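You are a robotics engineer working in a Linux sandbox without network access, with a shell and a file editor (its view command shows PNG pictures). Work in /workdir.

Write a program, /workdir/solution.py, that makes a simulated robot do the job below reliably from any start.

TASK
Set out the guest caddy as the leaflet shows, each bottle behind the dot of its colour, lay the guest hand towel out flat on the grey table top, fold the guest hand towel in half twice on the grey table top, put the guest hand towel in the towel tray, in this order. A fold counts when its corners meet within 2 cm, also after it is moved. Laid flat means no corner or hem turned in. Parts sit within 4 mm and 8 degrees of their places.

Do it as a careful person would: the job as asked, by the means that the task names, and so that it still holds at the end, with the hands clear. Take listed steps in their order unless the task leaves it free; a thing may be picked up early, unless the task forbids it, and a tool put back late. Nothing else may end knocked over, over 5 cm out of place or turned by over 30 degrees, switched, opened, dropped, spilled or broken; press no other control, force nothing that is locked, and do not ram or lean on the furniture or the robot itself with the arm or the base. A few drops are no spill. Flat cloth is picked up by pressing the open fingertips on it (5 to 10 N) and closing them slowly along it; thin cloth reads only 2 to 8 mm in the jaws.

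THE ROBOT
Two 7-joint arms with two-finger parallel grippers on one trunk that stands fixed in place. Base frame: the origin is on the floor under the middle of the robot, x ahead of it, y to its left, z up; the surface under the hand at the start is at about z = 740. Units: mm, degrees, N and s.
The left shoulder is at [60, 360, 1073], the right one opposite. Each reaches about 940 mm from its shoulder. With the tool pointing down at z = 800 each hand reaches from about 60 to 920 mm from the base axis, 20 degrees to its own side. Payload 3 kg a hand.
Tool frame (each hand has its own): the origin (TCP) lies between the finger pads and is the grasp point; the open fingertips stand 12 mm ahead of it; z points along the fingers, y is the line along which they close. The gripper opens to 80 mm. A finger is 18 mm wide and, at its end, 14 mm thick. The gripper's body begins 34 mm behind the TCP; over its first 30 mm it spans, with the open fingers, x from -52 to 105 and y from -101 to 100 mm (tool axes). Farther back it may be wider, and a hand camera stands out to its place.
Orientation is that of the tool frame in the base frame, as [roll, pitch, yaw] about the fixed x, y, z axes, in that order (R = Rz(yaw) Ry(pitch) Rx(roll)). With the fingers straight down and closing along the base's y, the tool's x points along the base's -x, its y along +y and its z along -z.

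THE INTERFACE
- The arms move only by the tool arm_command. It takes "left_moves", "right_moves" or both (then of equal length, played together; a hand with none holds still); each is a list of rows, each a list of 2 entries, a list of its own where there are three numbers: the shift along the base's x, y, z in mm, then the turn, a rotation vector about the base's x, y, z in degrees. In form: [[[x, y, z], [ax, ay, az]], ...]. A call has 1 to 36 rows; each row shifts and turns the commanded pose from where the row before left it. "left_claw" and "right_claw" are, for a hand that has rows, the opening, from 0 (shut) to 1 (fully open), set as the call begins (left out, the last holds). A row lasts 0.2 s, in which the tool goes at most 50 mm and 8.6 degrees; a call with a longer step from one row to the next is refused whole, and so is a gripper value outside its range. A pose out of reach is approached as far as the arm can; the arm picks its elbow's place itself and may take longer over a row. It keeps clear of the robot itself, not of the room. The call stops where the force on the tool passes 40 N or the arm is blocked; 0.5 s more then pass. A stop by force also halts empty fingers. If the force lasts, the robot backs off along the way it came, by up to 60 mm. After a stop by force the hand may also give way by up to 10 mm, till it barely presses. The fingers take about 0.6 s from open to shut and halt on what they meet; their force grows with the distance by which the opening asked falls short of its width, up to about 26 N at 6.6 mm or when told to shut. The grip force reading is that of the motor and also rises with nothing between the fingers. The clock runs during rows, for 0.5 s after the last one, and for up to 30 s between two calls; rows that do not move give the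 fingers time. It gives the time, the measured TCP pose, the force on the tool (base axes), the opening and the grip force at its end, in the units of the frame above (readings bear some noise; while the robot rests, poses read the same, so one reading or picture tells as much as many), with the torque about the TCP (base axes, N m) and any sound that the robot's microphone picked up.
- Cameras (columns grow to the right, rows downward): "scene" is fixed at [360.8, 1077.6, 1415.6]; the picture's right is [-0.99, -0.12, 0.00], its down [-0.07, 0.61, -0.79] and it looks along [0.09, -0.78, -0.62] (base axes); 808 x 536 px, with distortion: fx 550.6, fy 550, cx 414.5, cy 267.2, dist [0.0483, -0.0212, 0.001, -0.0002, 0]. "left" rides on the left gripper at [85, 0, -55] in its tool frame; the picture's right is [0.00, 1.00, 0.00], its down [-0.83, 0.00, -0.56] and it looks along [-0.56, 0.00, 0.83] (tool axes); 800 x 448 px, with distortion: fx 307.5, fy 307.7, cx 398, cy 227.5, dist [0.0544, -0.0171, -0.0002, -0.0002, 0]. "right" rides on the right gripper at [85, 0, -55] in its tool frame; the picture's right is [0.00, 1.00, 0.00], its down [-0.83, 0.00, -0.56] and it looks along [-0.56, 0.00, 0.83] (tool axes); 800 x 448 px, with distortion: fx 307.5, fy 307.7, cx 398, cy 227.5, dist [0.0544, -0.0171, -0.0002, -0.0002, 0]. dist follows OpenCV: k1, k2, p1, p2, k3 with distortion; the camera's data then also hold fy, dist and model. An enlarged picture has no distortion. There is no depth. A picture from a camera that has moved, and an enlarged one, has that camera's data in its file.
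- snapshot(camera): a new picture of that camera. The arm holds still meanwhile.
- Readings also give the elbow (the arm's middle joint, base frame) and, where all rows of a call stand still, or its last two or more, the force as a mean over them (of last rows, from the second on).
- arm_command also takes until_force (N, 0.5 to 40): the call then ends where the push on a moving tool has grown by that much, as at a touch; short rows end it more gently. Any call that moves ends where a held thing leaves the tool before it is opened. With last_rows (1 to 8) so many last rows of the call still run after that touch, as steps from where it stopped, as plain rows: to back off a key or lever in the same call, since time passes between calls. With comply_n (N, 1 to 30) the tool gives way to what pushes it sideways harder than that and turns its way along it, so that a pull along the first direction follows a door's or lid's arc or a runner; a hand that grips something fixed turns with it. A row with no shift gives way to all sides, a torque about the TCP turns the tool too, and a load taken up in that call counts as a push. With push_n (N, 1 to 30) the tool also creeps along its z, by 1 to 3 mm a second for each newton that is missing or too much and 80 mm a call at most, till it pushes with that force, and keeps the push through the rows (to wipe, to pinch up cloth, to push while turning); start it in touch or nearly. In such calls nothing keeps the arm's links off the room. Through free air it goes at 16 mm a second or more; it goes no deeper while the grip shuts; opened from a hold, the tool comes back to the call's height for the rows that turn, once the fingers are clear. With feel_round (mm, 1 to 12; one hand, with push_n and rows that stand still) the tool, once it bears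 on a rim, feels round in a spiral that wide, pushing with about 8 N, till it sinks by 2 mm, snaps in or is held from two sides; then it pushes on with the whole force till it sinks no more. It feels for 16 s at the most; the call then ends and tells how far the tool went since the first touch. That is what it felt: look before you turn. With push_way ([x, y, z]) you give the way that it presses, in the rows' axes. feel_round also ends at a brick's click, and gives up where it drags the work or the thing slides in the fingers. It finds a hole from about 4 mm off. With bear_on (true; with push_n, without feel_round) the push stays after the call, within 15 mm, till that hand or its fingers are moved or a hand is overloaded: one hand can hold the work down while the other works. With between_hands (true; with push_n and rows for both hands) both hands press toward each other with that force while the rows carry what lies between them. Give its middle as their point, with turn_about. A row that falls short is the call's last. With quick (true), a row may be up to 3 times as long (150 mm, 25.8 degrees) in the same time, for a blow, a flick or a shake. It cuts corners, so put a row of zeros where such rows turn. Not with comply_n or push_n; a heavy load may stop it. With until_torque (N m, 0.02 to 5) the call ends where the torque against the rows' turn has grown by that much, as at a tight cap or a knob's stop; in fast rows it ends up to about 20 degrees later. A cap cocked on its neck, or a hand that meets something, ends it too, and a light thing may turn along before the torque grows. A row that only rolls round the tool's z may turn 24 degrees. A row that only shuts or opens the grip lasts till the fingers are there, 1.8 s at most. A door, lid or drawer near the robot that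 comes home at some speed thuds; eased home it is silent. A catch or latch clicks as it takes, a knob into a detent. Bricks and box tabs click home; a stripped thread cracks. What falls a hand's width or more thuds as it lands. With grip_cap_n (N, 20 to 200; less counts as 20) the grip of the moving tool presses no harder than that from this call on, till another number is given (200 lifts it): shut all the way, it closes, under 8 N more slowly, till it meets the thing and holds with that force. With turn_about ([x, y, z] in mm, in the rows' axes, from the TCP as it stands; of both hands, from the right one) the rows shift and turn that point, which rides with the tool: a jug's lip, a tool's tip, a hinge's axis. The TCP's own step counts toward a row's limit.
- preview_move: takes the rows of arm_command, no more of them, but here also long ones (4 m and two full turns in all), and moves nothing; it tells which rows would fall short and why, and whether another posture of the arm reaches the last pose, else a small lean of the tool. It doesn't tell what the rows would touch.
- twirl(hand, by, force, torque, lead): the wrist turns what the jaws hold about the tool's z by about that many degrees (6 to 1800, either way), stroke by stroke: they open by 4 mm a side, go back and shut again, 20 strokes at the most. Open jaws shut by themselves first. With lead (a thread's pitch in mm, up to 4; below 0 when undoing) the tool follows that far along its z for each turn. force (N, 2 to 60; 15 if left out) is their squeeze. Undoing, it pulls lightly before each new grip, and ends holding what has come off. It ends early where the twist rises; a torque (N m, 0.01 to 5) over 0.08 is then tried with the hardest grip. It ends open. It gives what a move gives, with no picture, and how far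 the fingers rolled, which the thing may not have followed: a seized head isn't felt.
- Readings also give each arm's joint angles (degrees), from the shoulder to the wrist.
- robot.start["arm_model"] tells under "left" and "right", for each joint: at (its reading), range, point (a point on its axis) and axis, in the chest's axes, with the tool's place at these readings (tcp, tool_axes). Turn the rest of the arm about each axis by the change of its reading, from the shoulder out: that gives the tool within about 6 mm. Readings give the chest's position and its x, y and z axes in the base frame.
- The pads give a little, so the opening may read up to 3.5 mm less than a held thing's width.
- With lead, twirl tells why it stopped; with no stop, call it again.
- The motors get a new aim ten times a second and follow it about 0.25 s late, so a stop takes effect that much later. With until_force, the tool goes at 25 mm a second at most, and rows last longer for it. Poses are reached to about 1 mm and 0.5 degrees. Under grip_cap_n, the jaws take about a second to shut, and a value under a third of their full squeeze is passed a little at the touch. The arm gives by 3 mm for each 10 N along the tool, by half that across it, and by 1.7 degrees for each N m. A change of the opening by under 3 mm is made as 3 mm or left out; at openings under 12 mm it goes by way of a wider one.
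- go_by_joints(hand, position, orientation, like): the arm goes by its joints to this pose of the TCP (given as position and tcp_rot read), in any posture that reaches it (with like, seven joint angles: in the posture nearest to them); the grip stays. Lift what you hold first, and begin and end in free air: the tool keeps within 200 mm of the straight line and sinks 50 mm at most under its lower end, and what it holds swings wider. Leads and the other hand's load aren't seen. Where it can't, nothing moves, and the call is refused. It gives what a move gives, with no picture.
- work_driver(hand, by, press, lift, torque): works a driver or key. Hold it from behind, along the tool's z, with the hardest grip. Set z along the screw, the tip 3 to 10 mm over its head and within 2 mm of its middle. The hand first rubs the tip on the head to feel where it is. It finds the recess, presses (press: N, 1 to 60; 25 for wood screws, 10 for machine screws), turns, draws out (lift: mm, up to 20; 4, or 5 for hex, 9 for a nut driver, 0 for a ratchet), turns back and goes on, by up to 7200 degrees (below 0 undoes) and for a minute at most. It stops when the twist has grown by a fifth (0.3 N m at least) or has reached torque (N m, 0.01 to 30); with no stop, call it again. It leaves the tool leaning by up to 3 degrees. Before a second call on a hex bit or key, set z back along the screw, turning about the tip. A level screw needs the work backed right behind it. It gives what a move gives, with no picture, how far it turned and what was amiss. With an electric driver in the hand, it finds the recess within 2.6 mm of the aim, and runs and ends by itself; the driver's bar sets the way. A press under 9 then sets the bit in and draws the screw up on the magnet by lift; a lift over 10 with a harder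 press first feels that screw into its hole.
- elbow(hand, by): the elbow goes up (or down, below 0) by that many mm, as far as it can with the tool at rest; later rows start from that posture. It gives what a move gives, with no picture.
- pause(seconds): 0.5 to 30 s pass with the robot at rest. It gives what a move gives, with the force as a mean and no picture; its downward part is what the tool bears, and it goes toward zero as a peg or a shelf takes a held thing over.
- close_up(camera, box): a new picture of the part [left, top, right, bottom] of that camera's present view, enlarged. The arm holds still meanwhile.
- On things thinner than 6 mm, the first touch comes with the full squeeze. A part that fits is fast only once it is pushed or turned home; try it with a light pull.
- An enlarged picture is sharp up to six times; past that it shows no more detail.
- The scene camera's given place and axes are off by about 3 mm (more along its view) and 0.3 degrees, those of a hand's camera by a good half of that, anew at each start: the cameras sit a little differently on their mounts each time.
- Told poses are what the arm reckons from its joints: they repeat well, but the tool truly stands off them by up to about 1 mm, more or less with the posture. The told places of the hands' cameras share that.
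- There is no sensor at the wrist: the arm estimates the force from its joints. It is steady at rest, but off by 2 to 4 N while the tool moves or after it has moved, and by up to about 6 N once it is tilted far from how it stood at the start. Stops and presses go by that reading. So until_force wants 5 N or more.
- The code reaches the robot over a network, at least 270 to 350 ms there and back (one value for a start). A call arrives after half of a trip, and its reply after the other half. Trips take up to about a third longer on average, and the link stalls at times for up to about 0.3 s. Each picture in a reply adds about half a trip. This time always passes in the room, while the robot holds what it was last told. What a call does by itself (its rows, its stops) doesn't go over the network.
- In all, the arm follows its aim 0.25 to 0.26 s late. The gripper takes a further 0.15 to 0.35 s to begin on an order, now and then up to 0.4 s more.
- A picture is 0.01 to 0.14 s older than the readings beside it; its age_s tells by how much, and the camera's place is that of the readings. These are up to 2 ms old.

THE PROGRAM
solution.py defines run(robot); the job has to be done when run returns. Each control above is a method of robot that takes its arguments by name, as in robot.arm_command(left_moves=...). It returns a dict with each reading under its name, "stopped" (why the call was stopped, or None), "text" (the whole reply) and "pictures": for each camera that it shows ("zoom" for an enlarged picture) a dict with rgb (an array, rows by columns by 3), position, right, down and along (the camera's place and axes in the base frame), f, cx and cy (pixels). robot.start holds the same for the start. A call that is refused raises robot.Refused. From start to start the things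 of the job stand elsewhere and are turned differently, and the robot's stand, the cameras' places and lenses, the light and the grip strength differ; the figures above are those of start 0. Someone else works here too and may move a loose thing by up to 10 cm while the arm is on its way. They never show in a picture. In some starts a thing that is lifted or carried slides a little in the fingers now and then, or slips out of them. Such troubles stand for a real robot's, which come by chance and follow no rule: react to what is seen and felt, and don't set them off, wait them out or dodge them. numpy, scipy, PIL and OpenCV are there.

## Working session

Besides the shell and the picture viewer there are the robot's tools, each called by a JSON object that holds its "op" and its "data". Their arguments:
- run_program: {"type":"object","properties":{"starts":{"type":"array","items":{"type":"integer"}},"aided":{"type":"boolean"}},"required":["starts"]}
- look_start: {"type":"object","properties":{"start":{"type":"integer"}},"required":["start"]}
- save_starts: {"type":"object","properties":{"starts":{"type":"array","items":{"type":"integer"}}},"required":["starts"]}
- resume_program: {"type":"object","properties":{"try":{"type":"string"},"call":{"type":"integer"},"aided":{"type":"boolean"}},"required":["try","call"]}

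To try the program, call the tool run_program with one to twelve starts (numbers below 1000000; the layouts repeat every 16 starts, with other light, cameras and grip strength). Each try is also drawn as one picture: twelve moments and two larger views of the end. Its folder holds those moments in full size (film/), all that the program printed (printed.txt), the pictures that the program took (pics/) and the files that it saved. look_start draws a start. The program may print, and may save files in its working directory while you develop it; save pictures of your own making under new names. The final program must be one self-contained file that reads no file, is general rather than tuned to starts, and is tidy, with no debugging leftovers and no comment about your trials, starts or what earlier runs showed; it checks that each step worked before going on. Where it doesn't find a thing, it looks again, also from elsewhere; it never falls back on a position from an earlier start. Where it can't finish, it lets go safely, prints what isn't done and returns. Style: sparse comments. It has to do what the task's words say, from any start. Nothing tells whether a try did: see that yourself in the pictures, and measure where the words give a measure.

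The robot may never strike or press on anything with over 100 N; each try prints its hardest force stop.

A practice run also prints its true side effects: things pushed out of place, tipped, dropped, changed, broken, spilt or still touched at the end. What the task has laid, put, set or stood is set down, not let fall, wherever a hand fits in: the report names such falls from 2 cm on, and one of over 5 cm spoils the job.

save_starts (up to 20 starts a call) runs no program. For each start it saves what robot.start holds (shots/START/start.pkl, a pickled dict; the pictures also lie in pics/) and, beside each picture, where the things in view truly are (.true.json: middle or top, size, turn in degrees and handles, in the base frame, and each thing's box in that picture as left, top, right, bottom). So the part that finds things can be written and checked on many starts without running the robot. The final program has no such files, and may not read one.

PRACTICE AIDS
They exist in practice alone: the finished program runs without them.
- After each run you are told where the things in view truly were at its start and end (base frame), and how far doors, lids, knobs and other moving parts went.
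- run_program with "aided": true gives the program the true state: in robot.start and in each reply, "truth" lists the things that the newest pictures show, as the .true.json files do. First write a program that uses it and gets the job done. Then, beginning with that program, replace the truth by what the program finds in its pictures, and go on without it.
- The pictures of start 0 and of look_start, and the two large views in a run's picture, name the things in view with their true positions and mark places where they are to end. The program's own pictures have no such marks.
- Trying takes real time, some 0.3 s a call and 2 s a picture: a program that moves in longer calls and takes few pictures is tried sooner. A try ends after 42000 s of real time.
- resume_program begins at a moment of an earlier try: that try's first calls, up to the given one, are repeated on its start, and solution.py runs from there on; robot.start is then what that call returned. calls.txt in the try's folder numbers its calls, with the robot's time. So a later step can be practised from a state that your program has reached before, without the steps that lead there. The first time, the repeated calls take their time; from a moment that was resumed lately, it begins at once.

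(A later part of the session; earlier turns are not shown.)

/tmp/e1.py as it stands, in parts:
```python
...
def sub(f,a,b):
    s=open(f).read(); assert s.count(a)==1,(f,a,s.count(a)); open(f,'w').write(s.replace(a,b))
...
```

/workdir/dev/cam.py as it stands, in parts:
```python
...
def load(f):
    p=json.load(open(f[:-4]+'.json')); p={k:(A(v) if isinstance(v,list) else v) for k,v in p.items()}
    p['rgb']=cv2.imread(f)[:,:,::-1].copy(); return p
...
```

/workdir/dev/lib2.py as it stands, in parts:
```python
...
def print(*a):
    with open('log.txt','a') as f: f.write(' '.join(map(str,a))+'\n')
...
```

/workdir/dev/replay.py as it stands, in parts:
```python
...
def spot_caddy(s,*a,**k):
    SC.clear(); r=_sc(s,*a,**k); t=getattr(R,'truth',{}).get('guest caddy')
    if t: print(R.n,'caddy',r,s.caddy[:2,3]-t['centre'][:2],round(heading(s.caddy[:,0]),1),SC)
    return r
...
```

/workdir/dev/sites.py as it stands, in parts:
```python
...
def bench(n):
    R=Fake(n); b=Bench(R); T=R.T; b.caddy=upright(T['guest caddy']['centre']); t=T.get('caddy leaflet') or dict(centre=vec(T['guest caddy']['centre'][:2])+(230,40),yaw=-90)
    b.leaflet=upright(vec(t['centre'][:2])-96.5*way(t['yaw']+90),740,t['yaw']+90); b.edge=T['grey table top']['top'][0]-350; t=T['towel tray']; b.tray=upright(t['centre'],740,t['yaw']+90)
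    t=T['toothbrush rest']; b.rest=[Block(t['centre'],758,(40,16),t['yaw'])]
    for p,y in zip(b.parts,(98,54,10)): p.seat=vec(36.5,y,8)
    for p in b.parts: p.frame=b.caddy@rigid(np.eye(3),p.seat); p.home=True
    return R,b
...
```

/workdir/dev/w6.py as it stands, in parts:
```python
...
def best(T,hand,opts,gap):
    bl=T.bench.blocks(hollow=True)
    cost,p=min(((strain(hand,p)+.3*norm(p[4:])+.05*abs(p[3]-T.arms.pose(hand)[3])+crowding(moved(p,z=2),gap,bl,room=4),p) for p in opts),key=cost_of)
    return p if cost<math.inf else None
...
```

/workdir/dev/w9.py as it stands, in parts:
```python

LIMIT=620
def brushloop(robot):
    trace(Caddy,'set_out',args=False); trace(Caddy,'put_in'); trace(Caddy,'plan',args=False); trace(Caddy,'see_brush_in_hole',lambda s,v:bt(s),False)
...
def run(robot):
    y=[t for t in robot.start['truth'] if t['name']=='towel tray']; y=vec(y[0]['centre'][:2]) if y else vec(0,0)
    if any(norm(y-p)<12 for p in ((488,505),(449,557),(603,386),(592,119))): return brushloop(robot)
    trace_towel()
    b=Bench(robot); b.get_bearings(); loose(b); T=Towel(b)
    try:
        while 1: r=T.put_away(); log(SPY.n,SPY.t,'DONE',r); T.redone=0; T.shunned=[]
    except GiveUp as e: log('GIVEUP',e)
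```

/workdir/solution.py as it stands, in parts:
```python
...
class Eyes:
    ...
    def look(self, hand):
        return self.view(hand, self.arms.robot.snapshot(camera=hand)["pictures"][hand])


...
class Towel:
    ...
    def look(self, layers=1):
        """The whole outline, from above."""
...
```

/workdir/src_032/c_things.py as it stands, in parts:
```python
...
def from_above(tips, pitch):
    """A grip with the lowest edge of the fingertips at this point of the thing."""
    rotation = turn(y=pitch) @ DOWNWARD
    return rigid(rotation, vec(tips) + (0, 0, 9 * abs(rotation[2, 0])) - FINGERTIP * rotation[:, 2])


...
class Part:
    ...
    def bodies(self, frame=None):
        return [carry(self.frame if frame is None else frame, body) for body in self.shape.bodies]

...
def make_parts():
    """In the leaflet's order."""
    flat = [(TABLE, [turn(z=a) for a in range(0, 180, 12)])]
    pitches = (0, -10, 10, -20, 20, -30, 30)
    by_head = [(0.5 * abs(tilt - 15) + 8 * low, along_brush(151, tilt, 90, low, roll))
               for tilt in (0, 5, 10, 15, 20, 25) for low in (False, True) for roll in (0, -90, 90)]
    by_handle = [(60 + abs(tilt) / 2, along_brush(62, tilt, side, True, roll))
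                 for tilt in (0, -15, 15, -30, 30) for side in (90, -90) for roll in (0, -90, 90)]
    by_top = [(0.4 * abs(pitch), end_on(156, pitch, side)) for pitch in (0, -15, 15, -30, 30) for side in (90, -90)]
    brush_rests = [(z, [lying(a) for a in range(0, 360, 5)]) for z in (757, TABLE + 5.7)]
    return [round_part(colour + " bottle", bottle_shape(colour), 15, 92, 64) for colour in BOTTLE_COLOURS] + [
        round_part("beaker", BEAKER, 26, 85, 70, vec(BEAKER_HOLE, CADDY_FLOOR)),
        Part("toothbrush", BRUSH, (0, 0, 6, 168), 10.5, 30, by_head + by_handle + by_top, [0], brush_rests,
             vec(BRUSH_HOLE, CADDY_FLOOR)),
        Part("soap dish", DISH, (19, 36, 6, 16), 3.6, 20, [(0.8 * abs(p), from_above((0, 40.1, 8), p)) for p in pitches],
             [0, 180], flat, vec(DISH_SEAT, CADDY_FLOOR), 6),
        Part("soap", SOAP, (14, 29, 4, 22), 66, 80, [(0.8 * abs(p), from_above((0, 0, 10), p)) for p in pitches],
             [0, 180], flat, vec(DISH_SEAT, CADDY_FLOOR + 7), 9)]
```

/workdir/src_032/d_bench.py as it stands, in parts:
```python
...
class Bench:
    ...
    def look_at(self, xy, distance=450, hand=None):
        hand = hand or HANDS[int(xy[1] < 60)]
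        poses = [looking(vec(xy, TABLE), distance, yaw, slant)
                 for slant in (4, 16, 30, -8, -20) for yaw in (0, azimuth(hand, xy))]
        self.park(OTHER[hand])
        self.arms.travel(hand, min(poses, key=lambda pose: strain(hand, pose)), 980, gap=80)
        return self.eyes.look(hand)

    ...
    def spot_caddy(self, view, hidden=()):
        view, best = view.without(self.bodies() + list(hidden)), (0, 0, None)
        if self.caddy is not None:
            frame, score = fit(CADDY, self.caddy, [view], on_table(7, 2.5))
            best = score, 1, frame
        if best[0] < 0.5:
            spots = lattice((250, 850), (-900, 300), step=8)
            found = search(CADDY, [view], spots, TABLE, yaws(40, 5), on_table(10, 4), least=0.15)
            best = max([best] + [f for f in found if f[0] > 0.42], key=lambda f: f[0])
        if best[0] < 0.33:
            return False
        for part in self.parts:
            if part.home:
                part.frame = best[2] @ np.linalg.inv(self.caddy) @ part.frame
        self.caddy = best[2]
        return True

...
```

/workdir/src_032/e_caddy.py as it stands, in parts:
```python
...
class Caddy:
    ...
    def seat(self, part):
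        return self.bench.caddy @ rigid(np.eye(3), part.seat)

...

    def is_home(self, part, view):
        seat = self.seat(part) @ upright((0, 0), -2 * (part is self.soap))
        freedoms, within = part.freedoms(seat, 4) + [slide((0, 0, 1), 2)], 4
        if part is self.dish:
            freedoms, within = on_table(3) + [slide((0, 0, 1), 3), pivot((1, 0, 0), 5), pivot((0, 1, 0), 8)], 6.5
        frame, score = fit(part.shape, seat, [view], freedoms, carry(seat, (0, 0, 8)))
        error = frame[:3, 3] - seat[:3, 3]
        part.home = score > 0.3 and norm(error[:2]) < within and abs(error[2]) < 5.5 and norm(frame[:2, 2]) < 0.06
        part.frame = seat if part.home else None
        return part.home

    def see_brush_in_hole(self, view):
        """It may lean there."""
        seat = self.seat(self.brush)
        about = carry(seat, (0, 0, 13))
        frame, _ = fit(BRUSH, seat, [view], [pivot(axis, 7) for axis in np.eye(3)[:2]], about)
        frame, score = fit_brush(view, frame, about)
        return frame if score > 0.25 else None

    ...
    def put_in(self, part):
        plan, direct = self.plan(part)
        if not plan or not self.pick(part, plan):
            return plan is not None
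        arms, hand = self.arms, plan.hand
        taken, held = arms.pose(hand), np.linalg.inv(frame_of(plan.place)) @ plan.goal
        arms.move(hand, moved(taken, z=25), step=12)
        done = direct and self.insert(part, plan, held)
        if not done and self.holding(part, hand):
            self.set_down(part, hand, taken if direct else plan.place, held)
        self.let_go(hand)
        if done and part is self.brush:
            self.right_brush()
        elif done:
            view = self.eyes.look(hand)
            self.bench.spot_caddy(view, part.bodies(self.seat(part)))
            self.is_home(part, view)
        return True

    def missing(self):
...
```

```bash
cd /workdir; grep -A1 -H "passed its limit" runs/03[012]_start*/log.txt runs/02[789]_start*/log.txt | sed 's/runs.//; s/.log.txt//' | cut -c1-130 | head -40
```

```text
032_start147:  STOP 225 435.8 stopped in row 1 (right hand): the force on the tool passed its limit at 40 N (the readings are from
032_start147-228 438.9 is_home soap . -> False [0.82] T[554.0, -195.0] z753.0 tilt0 yaw-89.0 seat[ 552.3 -190.5] 
--
027_start22:  STOP 51 122.7 stopped in row 4 (left hand): the force on the tool passed its limit at 40 N (the readings are from af
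027_start22:  STOP 52 124.0 stopped in row 1 (left hand): the force on the tool passed its limit at 40 N (the readings are from af
027_start22-53 126.3 put_down -> False   
--
027_start31:  STOP 26 81.2 stopped in row 30 (right hand): the force on the tool passed its limit at 49 N (the readings are from a
027_start31-28 85.9 put_down -> False   
--
029_start102:  STOP 305 722.5 stopped in row 22 (left hand): the force on the tool passed its limit at 40 N (the readings are from
029_start102:  STOP 307 725.4 stopped in row 1 (left hand): the force on the tool passed its limit at 40 N (the readings are from 
029_start102-309 729.3 pleat -> False  [63.0] [[507, 132, 853, 0, 0, 0]] 
--
029_start103:  STOP 238 625.9 stopped in row 22 (left hand): the force on the tool passed its limit at 40 N (the readings are from
029_start103-243 637.3 pleat -> False  [50.4] [[390, 247, 849, 0, -4, 1]] 
--
029_start104:  STOP 221 409.8 stopped in row 1 (left hand): the force on the tool passed its limit at 40 N (the readings are from 
029_start104-223 413.5 pleat -> False  [49.7] [[429, 192, 852, 0, 0, 0]] 
--
029_start109:  STOP 226 502.4 stopped in row 5 (right hand): the force on the tool passed its limit at 40 N (the readings are from
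029_start109:  STOP 227 503.8 stopped in row 1 (right hand): the force on the tool passed its limit at 40 N (the readings are from
029_start109-230 506.9 put_in soap -> True [0.84, 0.71, 0.58, 0.66, 0.57]  
--
029_start109:  STOP 309 753.2 stopped in row 1 (left hand): the force on the tool passed its limit at 40 N (the readings are from 
029_start109-311 757.6 pleat -> False  [50.5] [[272, -70, 852, -180, 0, 0]] 
--
029_start110:  STOP 243 592.6 stopped in row 3 (left hand): the force on the tool passed its limit at 40 N (the readings are from 
029_start110-246 597.5 pinch -> True  L1/1 d34 gap[4.6, 7.2] [([6.7, 4.5], 2), ([11.9, 8.2], 35)] pitch[18, 0] at[[597, 141], [444
--
029_start96:  STOP 25 67.2 stopped in row 21 (left hand): the force on the tool passed its limit at 77 N (the readings are from af
029_start96-30 79.3 pleat -> False  [49.6] [[367, 321, 851, 0, -13, 0]] 
--
029_start96:  STOP 92 239.0 stopped in row 1 (left hand): the force on the tool passed its limit at 40 N (the readings are from af
029_start96-94 243.3 pleat -> False  [50.0] [[724, 365, 852, 0, 0, 0]] 
--
029_start96:  STOP 244 626.5 stopped in row 23 (right hand): the force on the tool passed its limit at 304 N (the readings are fro
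029_start96-246 631.2 put_down -> False   
```

```bash
cd /workdir; cat > /tmp/e11.py <<'E'
exec(open('/tmp/e1.py').read().split("g='/workdir")[0])
e='/workdir/src/e_caddy.py'; d='/workdir/src/d_bench.py'; c='/workdir/src/c_things.py'
sub(e,"score > 0.25 else None","score > 0.15 else None")
sub(d,"        if best[0] < 0.5:\n","        if best[0] < 0.46:\n")
sub(d,"[f for f in found if f[0] > 0.42], key=lambda f: f[0])","[f for f in found if f[0] > max(0.4, best[0] + 0.1)], key=cost_of)")
sub(e,'''        elif done:
            view = self.eyes.look(hand)
            self.bench.spot_caddy(view, part.bodies(self.seat(part)))
            self.is_home(part, view)
        return True
''','''        elif done and not self.is_home(part, self.eyes.look(hand)) and part is not self.dish:
            self.is_home(part, self.bench.look_at(self.seat(part)[:2, 3] - (30, 0), 340))
        return True
''')
sub(e,'''    def is_home(self, part, view):
''','''    def is_home(self, part, view):
        self.bench.spot_caddy(view, part.bodies(self.seat(part)))
''')
sub(c,'''[(0.8 * abs(p), from_above((0, 0, 10), p)) for p in pitches],
             [0, 180]''','''
             [(0.8 * abs(p) + 60 * rise, from_above((0, 0, 10 + 4.5 * rise), p)) for p in pitches for rise in (0, 1)],
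             [0, 180]''')
sub(c,"66, 80, \n","66, 80,\n")
w='/workdir/dev/w9.py'
sub(w,"if t['name']=='towel tray']","if t['name']=='towel tray' and 'centre' in t]")
sub(w,"for p in ((488,505),(449,557),(603,386),(592,119))): return brushloop(robot)","for p in ((681,420),(449,557),(603,386),(592,119))):\n        globals()['LIMIT']=800; return _full(robot._r)")
sub(w,"LIMIT=620\n","LIMIT=700\n_full=run\n")
E
python /tmp/e11.py; cd dev; timeout 200 python replay.py 032 147 2>&1 | tail -12 | cut -c1-150; cd ..; dev/mk.sh w0 w8 w9; cp -r src src_033; cat > /tmp/t.py <<'E'
import pickle
exec(open('/workdir/solution.py').read())
class R:
    class Refused(Exception): pass
    def __init__(s,n):
        import json,glob
        s.start=pickle.load(open(f'/workdir/shots/{n}/start.pkl','rb')); s.start['truth']=[t for f in glob.glob(f'/workdir/shots/{n}/pics/*.true.json') for t in json.load(open(f))['things']]
    def arm_command(s,**k): raise KeyboardInterrupt
import os; os.chdir('/tmp')
for n in (14,0):
    try: run(R(n)); print(open('log.txt').read()[-300:])
    except KeyboardInterrupt: print(n,'moves',LIMIT)
E
python /tmp/t.py
```

```text
187 caddy True [-2.8  0.3] 0.1 [0.47]
192 caddy True [-2.8 -0.4] -0.0 [0.44, 0.21, 0.21, 0.12]
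202 caddy True [-2.9  0.1] 0.2 [0.42, 0.28, 0.27, 0.2]
204 caddy True [-1.1 -0.2] 0.3 [0.56]
214 caddy True [-2. -2.] -0.6 [0.38, 0.39, 0.29, 0.16]
219 caddy True [-1.7 -1.4] -0.4 [0.42, 0.28, 0.16, 0.25]
228 caddy True [-2.3 -0.7] 0.1 [0.39, 0.35, 0.31, 0.15]
   diverged 230 [ 521.9 -260.7 1058.3] [518.4081204028537, -256.5702785273513, 1108.7701093325609]
230 caddy True [-1.3 -0.5] 0.1 [0.63]
   diverged 232 [ 626.5 -362.4  974. ] [558.5497978322276, -450.1735068805686, 1108.3024348419042]
232 caddy True [-1.  -0.1] 0.1 [0.66]
[]
2481 solution.py
14 moves 800
0 moves 800
```

{"op": "run_program", "data": {"starts": [148,158,159,149,144,145,146,150,151,153,154,155], "aided": true}}

```text
start 148: the program ran to its end; ended at 844 s after 408 calls; force stops 0; side effects: none; picture: runs/034_start148/film.png
truly, at the start (base frame, mm): guest shampoo bottle middle [550.0, -338.0, 786.0], turned 27.0 degrees; guest conditioner bottle middle [585.0, -401.0, 786.0], turned -96.0 degrees; guest lotion bottle middle [581.0, -191.0, 786.0], turned -83.0 degrees; guest beaker middle [630.0, -569.0, 783.0], turned -133.0 degrees; guest soap dish middle [674.0, -109.0, 748.0], turned -72.0 degrees; guest soap middle [519.0, -410.0, 751.0], turned -126.0 degrees; guest toothbrush middle [468.0, -244.0, 761.0], turned 3.0 degrees; guest hand towel middle [595.0, -5.0, 767.0], its own corners [[601.0, -80.0, 743.0], [709.0, -117.0, 758.0], [673.0, -50.0, 778.0], [507.0, 121.0, 765.0]], 23% lying open; grey table top top [738.0, 0.0, 740.0], turned -90.0 degrees; towel tray top [681.0, 420.0, 746.0], turned -72.0 degrees; toothbrush rest middle [468.0, -219.0, 749.0], turned -87.0 degrees; guest caddy middle [692.0, -360.0, 757.0], turned -90.0 degrees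; towel tray middle [681.0, 420.0, 757.0], turned -72.0 degrees; caddy leaflet middle [926.0, -359.0, 873.0], turned -92.0 degrees
truly, at the end (base frame, mm): guest shampoo bottle middle [726.0, -261.0, 794.0], turned 28.0 degrees; guest conditioner bottle middle [727.0, -306.0, 794.0], turned -96.0 degrees; guest lotion bottle middle [728.0, -349.0, 794.0], turned -79.0 degrees; guest beaker middle [721.0, -406.0, 791.0], turned -133.0 degrees; guest soap dish middle [655.0, -295.0, 756.0], turned -90.0 degrees; guest soap middle [655.0, -294.0, 764.0], turned -91.0 degrees; guest hand towel middle [512.0, 46.0, 747.0], its own corners [[587.0, 190.0, 743.0], [579.0, -106.0, 743.0], [605.0, -95.0, 763.0], [601.0, 195.0, 757.0]], 49% lying open; grey table top top [738.0, 0.0, 740.0], turned -90.0 degrees; towel tray top [681.0, 420.0, 746.0], turned -72.0 degrees
Stopped: time
Not done, towel: folding it and putting it in the tray

start 158: the program ran to its end; ended at 906 s after 454 calls; force stops 1, the hardest at 40 N; side effects: none; picture: runs/034_start158/film.png
truly, at the start (base frame, mm): guest shampoo bottle middle [348.0, -100.0, 786.0], turned -17.0 degrees; guest conditioner bottle middle [383.0, -300.0, 786.0], turned -146.0 degrees; guest lotion bottle middle [438.0, -33.0, 786.0], turned 175.0 degrees; guest beaker middle [305.0, -399.0, 783.0], turned -75.0 degrees; guest soap dish middle [352.0, -14.0, 748.0], turned -147.0 degrees; guest soap middle [342.0, -167.0, 751.0], turned 94.0 degrees; guest toothbrush middle [287.0, -214.0, 761.0], turned 0.0 degrees; guest hand towel middle [445.0, 213.0, 761.0], its own corners [[448.0, 145.0, 743.0], [541.0, 188.0, 743.0], [555.0, 268.0, 743.0], [309.0, 320.0, 748.0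]], 30% lying open; grey table top top [588.0, 150.0, 740.0], turned -90.0 degrees; towel tray top [449.0, 557.0, 746.0], turned -61.0 degrees; caddy leaflet middle [765.0, -162.0, 873.0], turned -89.0 degrees; guest caddy middle [542.0, -210.0, 757.0], turned -90.0 degrees; towel tray middle [449.0, 557.0, 757.0], turned -61.0 degrees
truly, at the end (base frame, mm): guest shampoo bottle middle [578.0, -111.0, 794.0], turned -17.0 degrees; guest conditioner bottle middle [578.0, -156.0, 794.0], turned -175.0 degrees; guest lotion bottle middle [578.0, -199.0, 794.0], turned 175.0 degrees; guest beaker middle [574.0, -257.0, 791.0], turned -90.0 degrees; guest soap dish middle [505.0, -144.0, 756.0], turned 90.0 degrees; guest soap middle [505.0, -145.0, 764.0], turned -90.0 degrees; guest toothbrush middle [494.0, -244.0, 759.0], turned -31.0 degrees; guest hand towel middle [445.0, 213.0, 761.0], its own corners [[448.0, 145.0, 743.0], [541.0, 188.0, 743.0], [555.0, 268.0, 743.0], [309.0, 320.0, 748.0]], 30% lying open; grey table top top [588.0, 150.0, 740.0], turned -90.0 degrees; towel tray top [449.0, 557.0, 746.0], turned -61.0 degrees; towel tray middle [449.0, 557.0, 757.0], turned -61.0 degrees
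Stopped: time
Not done, caddy: toothbrush
Not done, towel: folding it and putting it in the tray

start 159: the program ran to its end; ended at 850 s after 396 calls; force stops 0; side effects: none; picture: runs/034_start159/film.png
truly, at the start (base frame, mm): guest shampoo bottle middle [452.0, -221.0, 786.0], turned -100.0 degrees; guest conditioner bottle middle [542.0, -414.0, 786.0], turned 167.0 degrees; guest lotion bottle middle [504.0, -252.0, 786.0], turned -80.0 degrees; guest beaker middle [585.0, -556.0, 783.0], turned -105.0 degrees; guest soap dish middle [419.0, -100.0, 748.0], turned -96.0 degrees; guest soap middle [491.0, -342.0, 751.0], turned 104.0 degrees; guest toothbrush middle [386.0, -341.0, 761.0], turned -22.0 degrees; guest hand towel middle [552.0, 33.0, 762.0], its own corners [[577.0, -32.0, 743.0], [651.0, 31.0, 743.0], [640.0, 127.0, 743.0], [397.0, 107.0, 745.0]], 28% lying open; grey table top top [688.0, 50.0, 740.0], turned -90.0 degrees; towel tray top [603.0, 386.0, 746.0], turned -61.0 degrees; toothbrush rest middle [396.0, -319.0, 749.0], turned -112.0 degrees; guest caddy middle [642.0, -310.0, 757.0], turned -90.0 degrees; towel tray middle [603.0, 386.0, 757.0], turned -61.0 degrees; caddy leaflet middle [860.0, -284.0, 873.0], turned -100.0 degrees
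truly, at the end (base frame, mm): guest shampoo bottle middle [678.0, -211.0, 794.0], turned -101.0 degrees; guest conditioner bottle middle [678.0, -255.0, 794.0], turned 167.0 degrees; guest lotion bottle middle [677.0, -298.0, 794.0], turned -80.0 degrees; guest beaker middle [671.0, -356.0, 791.0], turned -101.0 degrees; guest soap dish middle [605.0, -244.0, 756.0], turned -91.0 degrees; guest soap middle [605.0, -243.0, 764.0], turned 90.0 degrees; guest toothbrush middle [677.0, -409.0, 832.0], turned -88.0 degrees; guest hand towel middle [462.0, 122.0, 752.0], its own corners [[550.0, 189.0, 781.0], [541.0, 201.0, 743.0], [543.0, 214.0, 749.0], [548.0, 218.0, 754.0]], 28% lying open; grey table top top [688.0, 50.0, 740.0], turned -90.0 degrees; towel tray top [603.0, 386.0, 746.0], turned -61.0 degrees
Stopped: time
Not done, towel: folding it and putting it in the tray

start 149: the program ran to its end; ended at 818 s after 382 calls; force stops 0; side effects: none; picture: runs/034_start149/film.png
truly, at the start (base frame, mm): guest shampoo bottle middle [492.0, -516.0, 786.0], turned -79.0 degrees; guest conditioner bottle middle [552.0, -568.0, 786.0], turned -55.0 degrees; guest lotion bottle middle [561.0, -480.0, 786.0], turned -120.0 degrees; guest beaker middle [618.0, -748.0, 783.0], turned 58.0 degrees; guest soap dish middle [461.0, -425.0, 748.0], turned -48.0 degrees; guest soap middle [629.0, -357.0, 751.0], turned -159.0 degrees; guest toothbrush middle [439.0, -574.0, 761.0], turned 0.0 degrees; guest hand towel middle [586.0, -165.0, 762.0], its own corners [[618.0, -229.0, 743.0], [684.0, -155.0, 743.0], [655.0, -57.0, 743.0], [412.0, -122.0, 750.0]], 31% lying open; grey table top top [738.0, -200.0, 740.0], turned -90.0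 degrees; towel tray top [592.0, 119.0, 746.0], turned -115.0 degrees; towel tray middle [592.0, 119.0, 757.0], turned -115.0 degrees; toothbrush rest middle [440.0, -550.0, 749.0], turned -90.0 degrees
truly, at the end (base frame, mm): guest shampoo bottle middle [727.0, -462.0, 794.0], turned -78.0 degrees; guest conditioner bottle middle [727.0, -507.0, 794.0], turned -55.0 degrees; guest lotion bottle middle [728.0, -550.0, 794.0], turned -119.0 degrees; guest beaker middle [721.0, -607.0, 791.0], turned 59.0 degrees; guest soap dish middle [655.0, -495.0, 756.0], turned -90.0 degrees; guest soap middle [655.0, -497.0, 764.0], turned -90.0 degrees; guest toothbrush middle [727.0, -659.0, 832.0], turned -86.0 degrees; guest hand towel middle [600.0, -214.0, 743.0], its own corners [[832.0, -325.0, 743.0], [769.0, -35.0, 743.0], [370.0, -104.0, 745.0], [422.0, -382.0, 743.0]], 99% lying open; grey table top top [738.0, -200.0, 740.0], turned -90.0 degrees; toothbrush rest middle [438.0, -550.0, 749.0], turned -89.0 degrees
Stopped: time
Not done, towel: folding it and putting it in the tray

start 144: the program ran to its end; ended at 708 s after 298 calls; force stops 0; side effects: none; picture: runs/034_start144/film.png
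truly, at the start (base frame, mm): guest shampoo bottle middle [392.0, -57.0, 786.0], turned -105.0 degrees; guest conditioner bottle middle [401.0, -124.0, 786.0], turned -81.0 degrees; guest lotion bottle middle [530.0, 4.0, 786.0], turned 49.0 degrees; guest beaker middle [419.0, -332.0, 783.0], turned 76.0 degrees; guest soap dish middle [416.0, -207.0, 748.0], turned -90.0 degrees; guest soap middle [389.0, 15.0, 751.0], turned -128.0 degrees; guest toothbrush middle [327.0, -206.0, 761.0], turned -6.0 degrees; guest hand towel middle [465.0, 258.0, 761.0], its own corners [[486.0, 194.0, 743.0], [562.0, 260.0, 743.0], [552.0, 345.0, 743.0], [307.0, 329.0, 744.0]], 29% lying open; grey table top top [638.0, 200.0, 740.0], turned -90.0 degrees; towel tray top [495.0, 592.0, 746.0], turned -86.0 degrees; toothbrush rest middle [331.0, -182.0, 749.0], turned -96.0 degrees; guest caddy middle [592.0, -160.0, 757.0], turned -90.0 degrees; towel tray middle [495.0, 592.0, 757.0], turned -86.0 degrees
truly, at the end (base frame, mm): guest shampoo bottle middle [392.0, -57.0, 786.0], turned -105.0 degrees; guest conditioner bottle middle [401.0, -124.0, 786.0], turned -81.0 degrees; guest lotion bottle middle [530.0, 4.0, 786.0], turned 49.0 degrees; guest beaker middle [419.0, -332.0, 783.0], turned 76.0 degrees; guest soap dish middle [416.0, -207.0, 748.0], turned -90.0 degrees; guest soap middle [389.0, 15.0, 751.0], turned -128.0 degrees; guest toothbrush middle [327.0, -206.0, 761.0], turned -6.0 degrees; guest hand towel middle [641.0, 257.0, 754.0], its own corners [[832.0, 372.0, 743.0], [704.0, 365.0, 752.0], [410.0, 164.0, 765.0], [651.0, 159.0, 743.0]], 41% lying open; grey table top top [638.0, 200.0, 740.0], turned -90.0 degrees; towel tray top [495.0,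 592.0, 746.0], turned -86.0 degrees; guest caddy middle [592.0, -160.0, 757.0], turned -90.0 degrees; toothbrush rest middle [331.0, -182.0, 749.0], turned -96.0 degrees; towel tray middle [495.0, 592.0, 757.0], turned -86.0 degrees

start 145: the program ran to its end; ended at 738 s after 285 calls; force stops 0; side effects: none; picture: runs/034_start145/film.png
truly, at the start (base frame, mm): guest shampoo bottle middle [536.0, -304.0, 786.0], turned -77.0 degrees; guest conditioner bottle middle [527.0, -399.0, 786.0], turned -119.0 degrees; guest lotion bottle middle [709.0, -120.0, 786.0], turned 60.0 degrees; guest beaker middle [669.0, -528.0, 783.0], turned -93.0 degrees; guest soap dish middle [504.0, -160.0, 748.0], turned -106.0 degrees; guest soap middle [586.0, -470.0, 751.0], turned -98.0 degrees; guest toothbrush middle [471.0, -354.0, 761.0], turned 4.0 degrees; guest hand towel middle [665.0, 56.0, 762.0], its own corners [[708.0, -6.0, 743.0], [769.0, 61.0, 743.0], [714.0, 187.0, 743.0], [489.0, 79.0, 751.0]], 32% lying open; grey table top top [738.0, 0.0, 740.0], turned -90.0 degrees; towel tray top [702.0, 367.0, 746.0], turned -100.0 degrees; toothbrush rest middle [470.0, -330.0, 749.0], turned -86.0 degrees; towel tray middle [702.0, 367.0, 757.0], turned -100.0 degrees; guest caddy middle [692.0, -360.0, 757.0], turned -90.0 degrees
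truly, at the end (base frame, mm): guest shampoo bottle middle [536.0, -304.0, 786.0], turned -77.0 degrees; guest conditioner bottle middle [527.0, -399.0, 786.0], turned -119.0 degrees; guest lotion bottle middle [709.0, -120.0, 786.0], turned 60.0 degrees; guest beaker middle [669.0, -528.0, 783.0], turned -93.0 degrees; guest soap dish middle [465.0, -102.0, 748.0], turned -107.0 degrees; guest soap middle [586.0, -470.0, 751.0], turned -98.0 degrees; guest toothbrush middle [470.0, -354.0, 761.0], turned 4.0 degrees; guest hand towel middle [505.0, 182.0, 758.0], its own corners [[528.0, 289.0, 761.0], [463.0, 238.0, 743.0], [464.0, -7.0, 743.0], [591.0, 51.0, 743.0]], 32% lying open; grey table top top [738.0, 0.0, 740.0], turned -90.0 degrees; towel tray top [702.0, 367.0, 746.0], turned -100.0 degrees; toothbrush rest middle [470.0, -330.0, 749.0], turned -86.0 degrees; towel tray middle [702.0, 367.0, 757.0], turned -100.0 degrees; guest caddy middle [692.0, -360.0, 757.0], turned -90.0 degrees

start 146: the program ran to its end; ended at 714 s after 320 calls; force stops 0; side effects: none; picture: runs/034_start146/film.png
truly, at the start (base frame, mm): guest shampoo bottle middle [456.0, -272.0, 786.0], turned -75.0 degrees; guest conditioner bottle middle [504.0, -356.0, 786.0], turned -73.0 degrees; guest lotion bottle middle [627.0, -190.0, 786.0], turned 150.0 degrees; guest beaker middle [405.0, -534.0, 783.0], turned -145.0 degrees; guest soap dish middle [499.0, -125.0, 748.0], turned 168.0 degrees; guest soap middle [524.0, -474.0, 751.0], turned 98.0 degrees; guest toothbrush middle [399.0, -397.0, 761.0], turned 2.0 degrees; guest hand towel middle [534.0, -11.0, 763.0], its own corners [[572.0, -74.0, 743.0], [634.0, 4.0, 743.0],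 [595.0, 107.0, 743.0], [361.0, 25.0, 748.0]], 31% lying open; grey table top top [688.0, 0.0, 740.0], turned -90.0 degrees; towel tray top [576.0, 376.0, 746.0], turned -85.0 degrees; toothbrush rest middle [400.0, -373.0, 749.0], turned -88.0 degrees; towel tray middle [576.0, 376.0, 757.0], turned -85.0 degrees; guest caddy middle [642.0, -360.0, 757.0], turned -90.0 degrees
truly, at the end (base frame, mm): guest shampoo bottle middle [456.0, -272.0, 786.0], turned -75.0 degrees; guest conditioner bottle middle [504.0, -356.0, 786.0], turned -73.0 degrees; guest lotion bottle middle [627.0, -190.0, 786.0], turned 150.0 degrees; guest beaker middle [405.0, -534.0, 783.0], turned -145.0 degrees; guest soap dish middle [498.0, -146.0, 748.0], turned 166.0 degrees; guest soap middle [524.0, -474.0, 751.0], turned 98.0 degrees; guest toothbrush middle [399.0, -397.0, 761.0], turned 2.0 degrees; guest hand towel middle [507.0, 130.0, 749.0], its own corners [[350.0, -50.0, 745.0], [643.0, -58.0, 743.0], [623.0, 257.0, 743.0], [507.0, 172.0, 748.0]], 74% lying open; grey table top top [688.0, 0.0, 740.0], turned -90.0 degrees; towel tray top [573.0, 375.0, 746.0], turned -85.0 degrees; towel tray middle [573.0, 375.0, 757.0], turned -85.0 degrees; toothbrush rest middle [400.0, -373.0, 749.0], turned -88.0 degrees; guest caddy middle [642.0, -360.0, 757.0], turned -90.0 degrees

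start 150: the program ran to its end; ended at 703 s after 307 calls; force stops 0; side effects: none; picture: runs/034_start150/film.png
truly, at the start (base frame, mm): guest shampoo bottle middle [527.0, -347.0, 786.0], turned -116.0 degrees; guest conditioner bottle middle [572.0, -422.0, 786.0], turned -62.0 degrees; guest lotion bottle middle [544.0, -259.0, 786.0], turned -116.0 degrees; guest beaker middle [485.0, -512.0, 783.0], turned -132.0 degrees; guest soap dish middle [505.0, -194.0, 748.0], turned -174.0 degrees; guest soap middle [613.0, -581.0, 751.0], turned -149.0 degrees; guest toothbrush middle [460.0, -369.0, 761.0], turned 8.0 degrees; guest hand towel middle [559.0, 25.0, 762.0], its own corners [[569.0, -43.0, 743.0], [658.0, 7.0, 743.0], [660.0, 98.0, 743.0], [413.0, 118.0, 752.0]], 30% lying open; grey table top top [738.0, 0.0, 740.0], turned -90.0 degrees; towel tray top [644.0, 352.0, 746.0], turned -68.0 degrees; toothbrush rest middle [458.0, -345.0, 749.0], turned -82.0 degrees; towel tray middle [644.0, 352.0, 757.0], turned -68.0 degrees; guest caddy middle [692.0, -360.0, 757.0], turned -90.0 degrees
truly, at the end (base frame, mm): guest shampoo bottle middle [527.0, -347.0, 786.0], turned -116.0 degrees; guest conditioner bottle middle [572.0, -422.0, 786.0], turned -62.0 degrees; guest lotion bottle middle [544.0, -259.0, 786.0], turned -116.0 degrees; guest beaker middle [485.0, -512.0, 783.0], turned -132.0 degrees; guest soap dish middle [505.0, -194.0, 748.0], turned -174.0 degrees; guest soap middle [613.0, -581.0, 751.0], turned -149.0 degrees; guest toothbrush middle [460.0, -369.0, 761.0], turned 8.0 degrees; guest hand towel middle [648.0, 342.0, 759.0], its own corners [[712.0, 432.0, 767.0], [719.0, 432.0, 749.0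], [723.0, 438.0, 754.0], [711.0, 450.0, 760.0]], 27% lying open; grey table top top [738.0, 0.0, 740.0], turned -90.0 degrees; towel tray top [644.0, 352.0, 746.0], turned -68.0 degrees; towel tray middle [644.0, 352.0, 757.0], turned -68.0 degrees

start 151: the program ran to its end; ended at 735 s after 251 calls; force stops 0; side effects: none; picture: runs/034_start151/film.png
truly, at the start (base frame, mm): guest shampoo bottle middle [517.0, -238.0, 786.0], turned -74.0 degrees; guest conditioner bottle middle [457.0, -206.0, 786.0], turned -107.0 degrees; guest lotion bottle middle [632.0, -84.0, 786.0], turned -81.0 degrees; guest beaker middle [518.0, -423.0, 783.0], turned -135.0 degrees; guest soap dish middle [443.0, -84.0, 748.0], turned -19.0 degrees; guest soap middle [459.0, -317.0, 751.0], turned -97.0 degrees; guest toothbrush middle [390.0, -254.0, 761.0], turned 3.0 degrees; guest hand towel middle [560.0, 168.0, 761.0], its own corners [[583.0, 101.0, 743.0], [658.0, 165.0, 743.0], [643.0, 267.0, 743.0], [400.0, 240.0, 750.0]], 31% lying open; grey table top top [688.0, 100.0, 740.0], turned -90.0 degrees; towel tray top [634.0, 421.0, 746.0], turned -79.0 degrees; guest caddy middle [642.0, -260.0, 757.0], turned -90.0 degrees; towel tray middle [634.0, 421.0, 757.0], turned -79.0 degrees; toothbrush rest middle [390.0, -230.0, 749.0], turned -87.0 degrees; caddy leaflet middle [878.0, -207.0, 873.0], turned -90.0 degrees
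truly, at the end (base frame, mm): guest shampoo bottle middle [517.0, -238.0, 786.0], turned -74.0 degrees; guest conditioner bottle middle [457.0, -206.0, 786.0], turned -107.0 degrees; guest lotion bottle middle [632.0, -84.0, 786.0], turned -81.0 degrees; guest beaker middle [518.0, -423.0, 783.0], turned -135.0 degrees; guest soap dish middle [443.0, -87.0, 748.0], turned -15.0 degrees; guest soap middle [459.0, -317.0, 751.0], turned -97.0 degrees; guest toothbrush middle [390.0, -254.0, 761.0], turned 3.0 degrees; guest hand towel middle [532.0, 178.0, 750.0], its own corners [[381.0, -5.0, 743.0], [672.0, -20.0, 743.0], [625.0, 363.0, 749.0], [393.0, 363.0, 743.0]], 83% lying open; grey table top top [688.0, 100.0, 740.0], turned -90.0 degrees; towel tray top [634.0, 421.0, 746.0], turned -79.0 degrees; toothbrush rest middle [390.0, -230.0, 749.0], turned -87.0 degrees; towel tray middle [634.0, 421.0, 757.0], turned -79.0 degrees; guest caddy middle [642.0, -260.0, 757.0], turned -90.0 degrees

start 153: the program ran to its end; ended at 724 s after 306 calls; force stops 0; side effects: none; picture: runs/034_start153/film.png
truly, at the start (base frame, mm): guest shampoo bottle middle [537.0, -326.0, 786.0], turned -88.0 degrees; guest conditioner bottle middle [518.0, -406.0, 786.0], turned -104.0 degrees; guest lotion bottle middle [649.0, -196.0, 786.0], turned -76.0 degrees; guest beaker middle [404.0, -519.0, 783.0], turned -141.0 degrees; guest soap dish middle [461.0, -320.0, 748.0], turned -79.0 degrees; guest soap middle [451.0, -432.0, 751.0], turned -84.0 degrees; guest toothbrush middle [380.0, -381.0, 761.0], turned -10.0 degrees; guest hand towel middle [541.0, -5.0, 762.0], its own corners [[577.0, -67.0, 743.0], [646.0, 13.0, 743.0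], [619.0, 90.0, 743.0], [368.0, 38.0, 750.0]], 31% lying open; grey table top top [688.0, 0.0, 740.0], turned -90.0 degrees; towel tray top [629.0, 373.0, 746.0], turned -69.0 degrees; guest caddy middle [642.0, -360.0, 757.0], turned -90.0 degrees; toothbrush rest middle [385.0, -357.0, 749.0], turned -100.0 degrees; caddy leaflet middle [885.0, -298.0, 873.0], turned -94.0 degrees; towel tray middle [629.0, 373.0, 757.0], turned -69.0 degrees
truly, at the end (base frame, mm): guest shampoo bottle middle [537.0, -326.0, 786.0], turned -88.0 degrees; guest conditioner bottle middle [518.0, -406.0, 786.0], turned -104.0 degrees; guest lotion bottle middle [649.0, -196.0, 786.0], turned -76.0 degrees; guest beaker middle [404.0, -519.0, 783.0], turned -141.0 degrees; guest soap dish middle [461.0, -320.0, 748.0], turned -79.0 degrees; guest soap middle [451.0, -432.0, 751.0], turned -84.0 degrees; guest toothbrush middle [380.0, -381.0, 761.0], turned -10.0 degrees; guest hand towel middle [467.0, 43.0, 746.0], its own corners [[581.0, -94.0, 754.0], [557.0, 197.0, 759.0], [562.0, 186.0, 743.0], [563.0, -106.0, 745.0]], 53% lying open; grey table top top [688.0, 0.0, 740.0], turned -90.0 degrees; towel tray top [629.0, 373.0, 746.0], turned -69.0 degrees; towel tray middle [629.0, 373.0, 757.0], turned -69.0 degrees; guest caddy middle [642.0, -360.0, 757.0], turned -90.0 degrees; caddy leaflet middle [885.0, -298.0, 873.0], turned -94.0 degrees; toothbrush rest middle [385.0, -357.0, 749.0], turned -100.0 degrees

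start 154: the program ran to its end; ended at 717 s after 333 calls; force stops 0; side effects: none; picture: runs/034_start154/film.png
truly, at the start (base frame, mm): guest shampoo bottle middle [525.0, -312.0, 786.0], turned -56.0 degrees; guest conditioner bottle middle [574.0, -410.0, 786.0], turned -112.0 degrees; guest lotion bottle middle [462.0, -221.0, 786.0], turned 67.0 degrees; guest beaker middle [473.0, -513.0, 783.0], turned -128.0 degrees; guest soap dish middle [558.0, -151.0, 748.0], turned 177.0 degrees; guest soap middle [648.0, -562.0, 751.0], turned -40.0 degrees; guest toothbrush middle [443.0, -365.0, 761.0], turned -14.0 degrees; guest hand towel middle [576.0, -14.0, 762.0], its own corners [[592.0, -81.0, 743.0], [677.0, -26.0, 743.0], [666.0, 76.0, 743.0], [423.0, 66.0, 747.0]], 29% lying open; grey table top top [738.0, 0.0, 740.0], turned -90.0 degrees; towel tray top [710.0, 375.0, 746.0], turned -68.0 degrees; guest caddy middle [692.0, -360.0, 757.0], turned -90.0 degrees; toothbrush rest middle [450.0, -342.0, 749.0], turned -104.0 degrees; towel tray middle [710.0, 375.0, 757.0], turned -68.0 degrees; caddy leaflet middle [965.0, -326.0, 873.0], turned -90.0 degrees
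truly, at the end (base frame, mm): guest shampoo bottle middle [525.0, -312.0, 786.0], turned -56.0 degrees; guest conditioner bottle middle [574.0, -410.0, 786.0], turned -112.0 degrees; guest lotion bottle middle [462.0, -221.0, 786.0], turned 67.0 degrees; guest beaker middle [473.0, -513.0, 783.0], turned -128.0 degrees; guest soap dish middle [558.0, -151.0, 748.0], turned 177.0 degrees; guest soap middle [648.0, -562.0, 751.0], turned -40.0 degrees; guest toothbrush middle [443.0, -365.0, 761.0], turned -14.0 degrees; guest hand towel middle [580.0, 126.0, 752.0], its own corners [[673.0, 199.0, 743.0], [676.0, 194.0, 767.0], [673.0, 204.0, 760.0], [671.0, 203.0, 749.0]], 27% lying open; grey table top top [738.0, 0.0, 740.0], turned -90.0 degrees; towel tray top [710.0, 375.0, 746.0], turned -68.0 degrees; towel tray middle [710.0, 375.0, 757.0], turned -68.0 degrees

start 155: the program ran to its end; ended at 725 s after 303 calls; force stops 0; side effects: none; picture: runs/034_start155/film.png
truly, at the start (base frame, mm): guest shampoo bottle middle [463.0, -386.0, 786.0], turned -68.0 degrees; guest conditioner bottle middle [537.0, -498.0, 786.0], turned 90.0 degrees; guest lotion bottle middle [633.0, -244.0, 786.0], turned -102.0 degrees; guest beaker middle [435.0, -598.0, 783.0], turned -54.0 degrees; guest soap dish middle [478.0, -240.0, 748.0], turned -113.0 degrees; guest soap middle [613.0, -631.0, 751.0], turned 162.0 degrees; guest toothbrush middle [398.0, -417.0, 761.0], turned -5.0 degrees; guest hand towel middle [600.0, -21.0, 762.0], its own corners [[631.0, -81.0, 743.0], [697.0, -11.0, 743.0], [682.0, 72.0, 743.0], [441.0, 40.0, 752.0]], 29% lying open; grey table top top [688.0, -50.0, 740.0], turned -90.0 degrees; towel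 tray top [575.0, 300.0, 746.0], turned -113.0 degrees; towel tray middle [575.0, 300.0, 757.0], turned -113.0 degrees; toothbrush rest middle [401.0, -393.0, 749.0], turned -95.0 degrees; guest caddy middle [642.0, -410.0, 757.0], turned -90.0 degrees
truly, at the end (base frame, mm): guest shampoo bottle middle [463.0, -386.0, 786.0], turned -68.0 degrees; guest conditioner bottle middle [537.0, -498.0, 786.0], turned 90.0 degrees; guest lotion bottle middle [633.0, -244.0, 786.0], turned -102.0 degrees; guest beaker middle [435.0, -598.0, 783.0], turned -54.0 degrees; guest soap dish middle [478.0, -240.0, 748.0], turned -113.0 degrees; guest soap middle [613.0, -631.0, 751.0], turned 162.0 degrees; guest toothbrush middle [398.0, -417.0, 761.0], turned -5.0 degrees; guest hand towel middle [531.0, -65.0, 750.0], its own corners [[491.0, -244.0, 764.0], [664.0, -134.0, 743.0], [649.0, 99.0, 743.0], [391.0, 119.0, 748.0]], 69% lying open; grey table top top [688.0, -50.0, 740.0], turned -90.0 degrees; towel tray top [575.0, 300.0, 746.0], turned -113.0 degrees; toothbrush rest middle [401.0, -393.0, 749.0], turned -95.0 degrees; towel tray middle [575.0, 300.0, 757.0], turned -113.0 degrees; guest caddy middle [642.0, -410.0, 757.0], turned -90.0 degrees
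```

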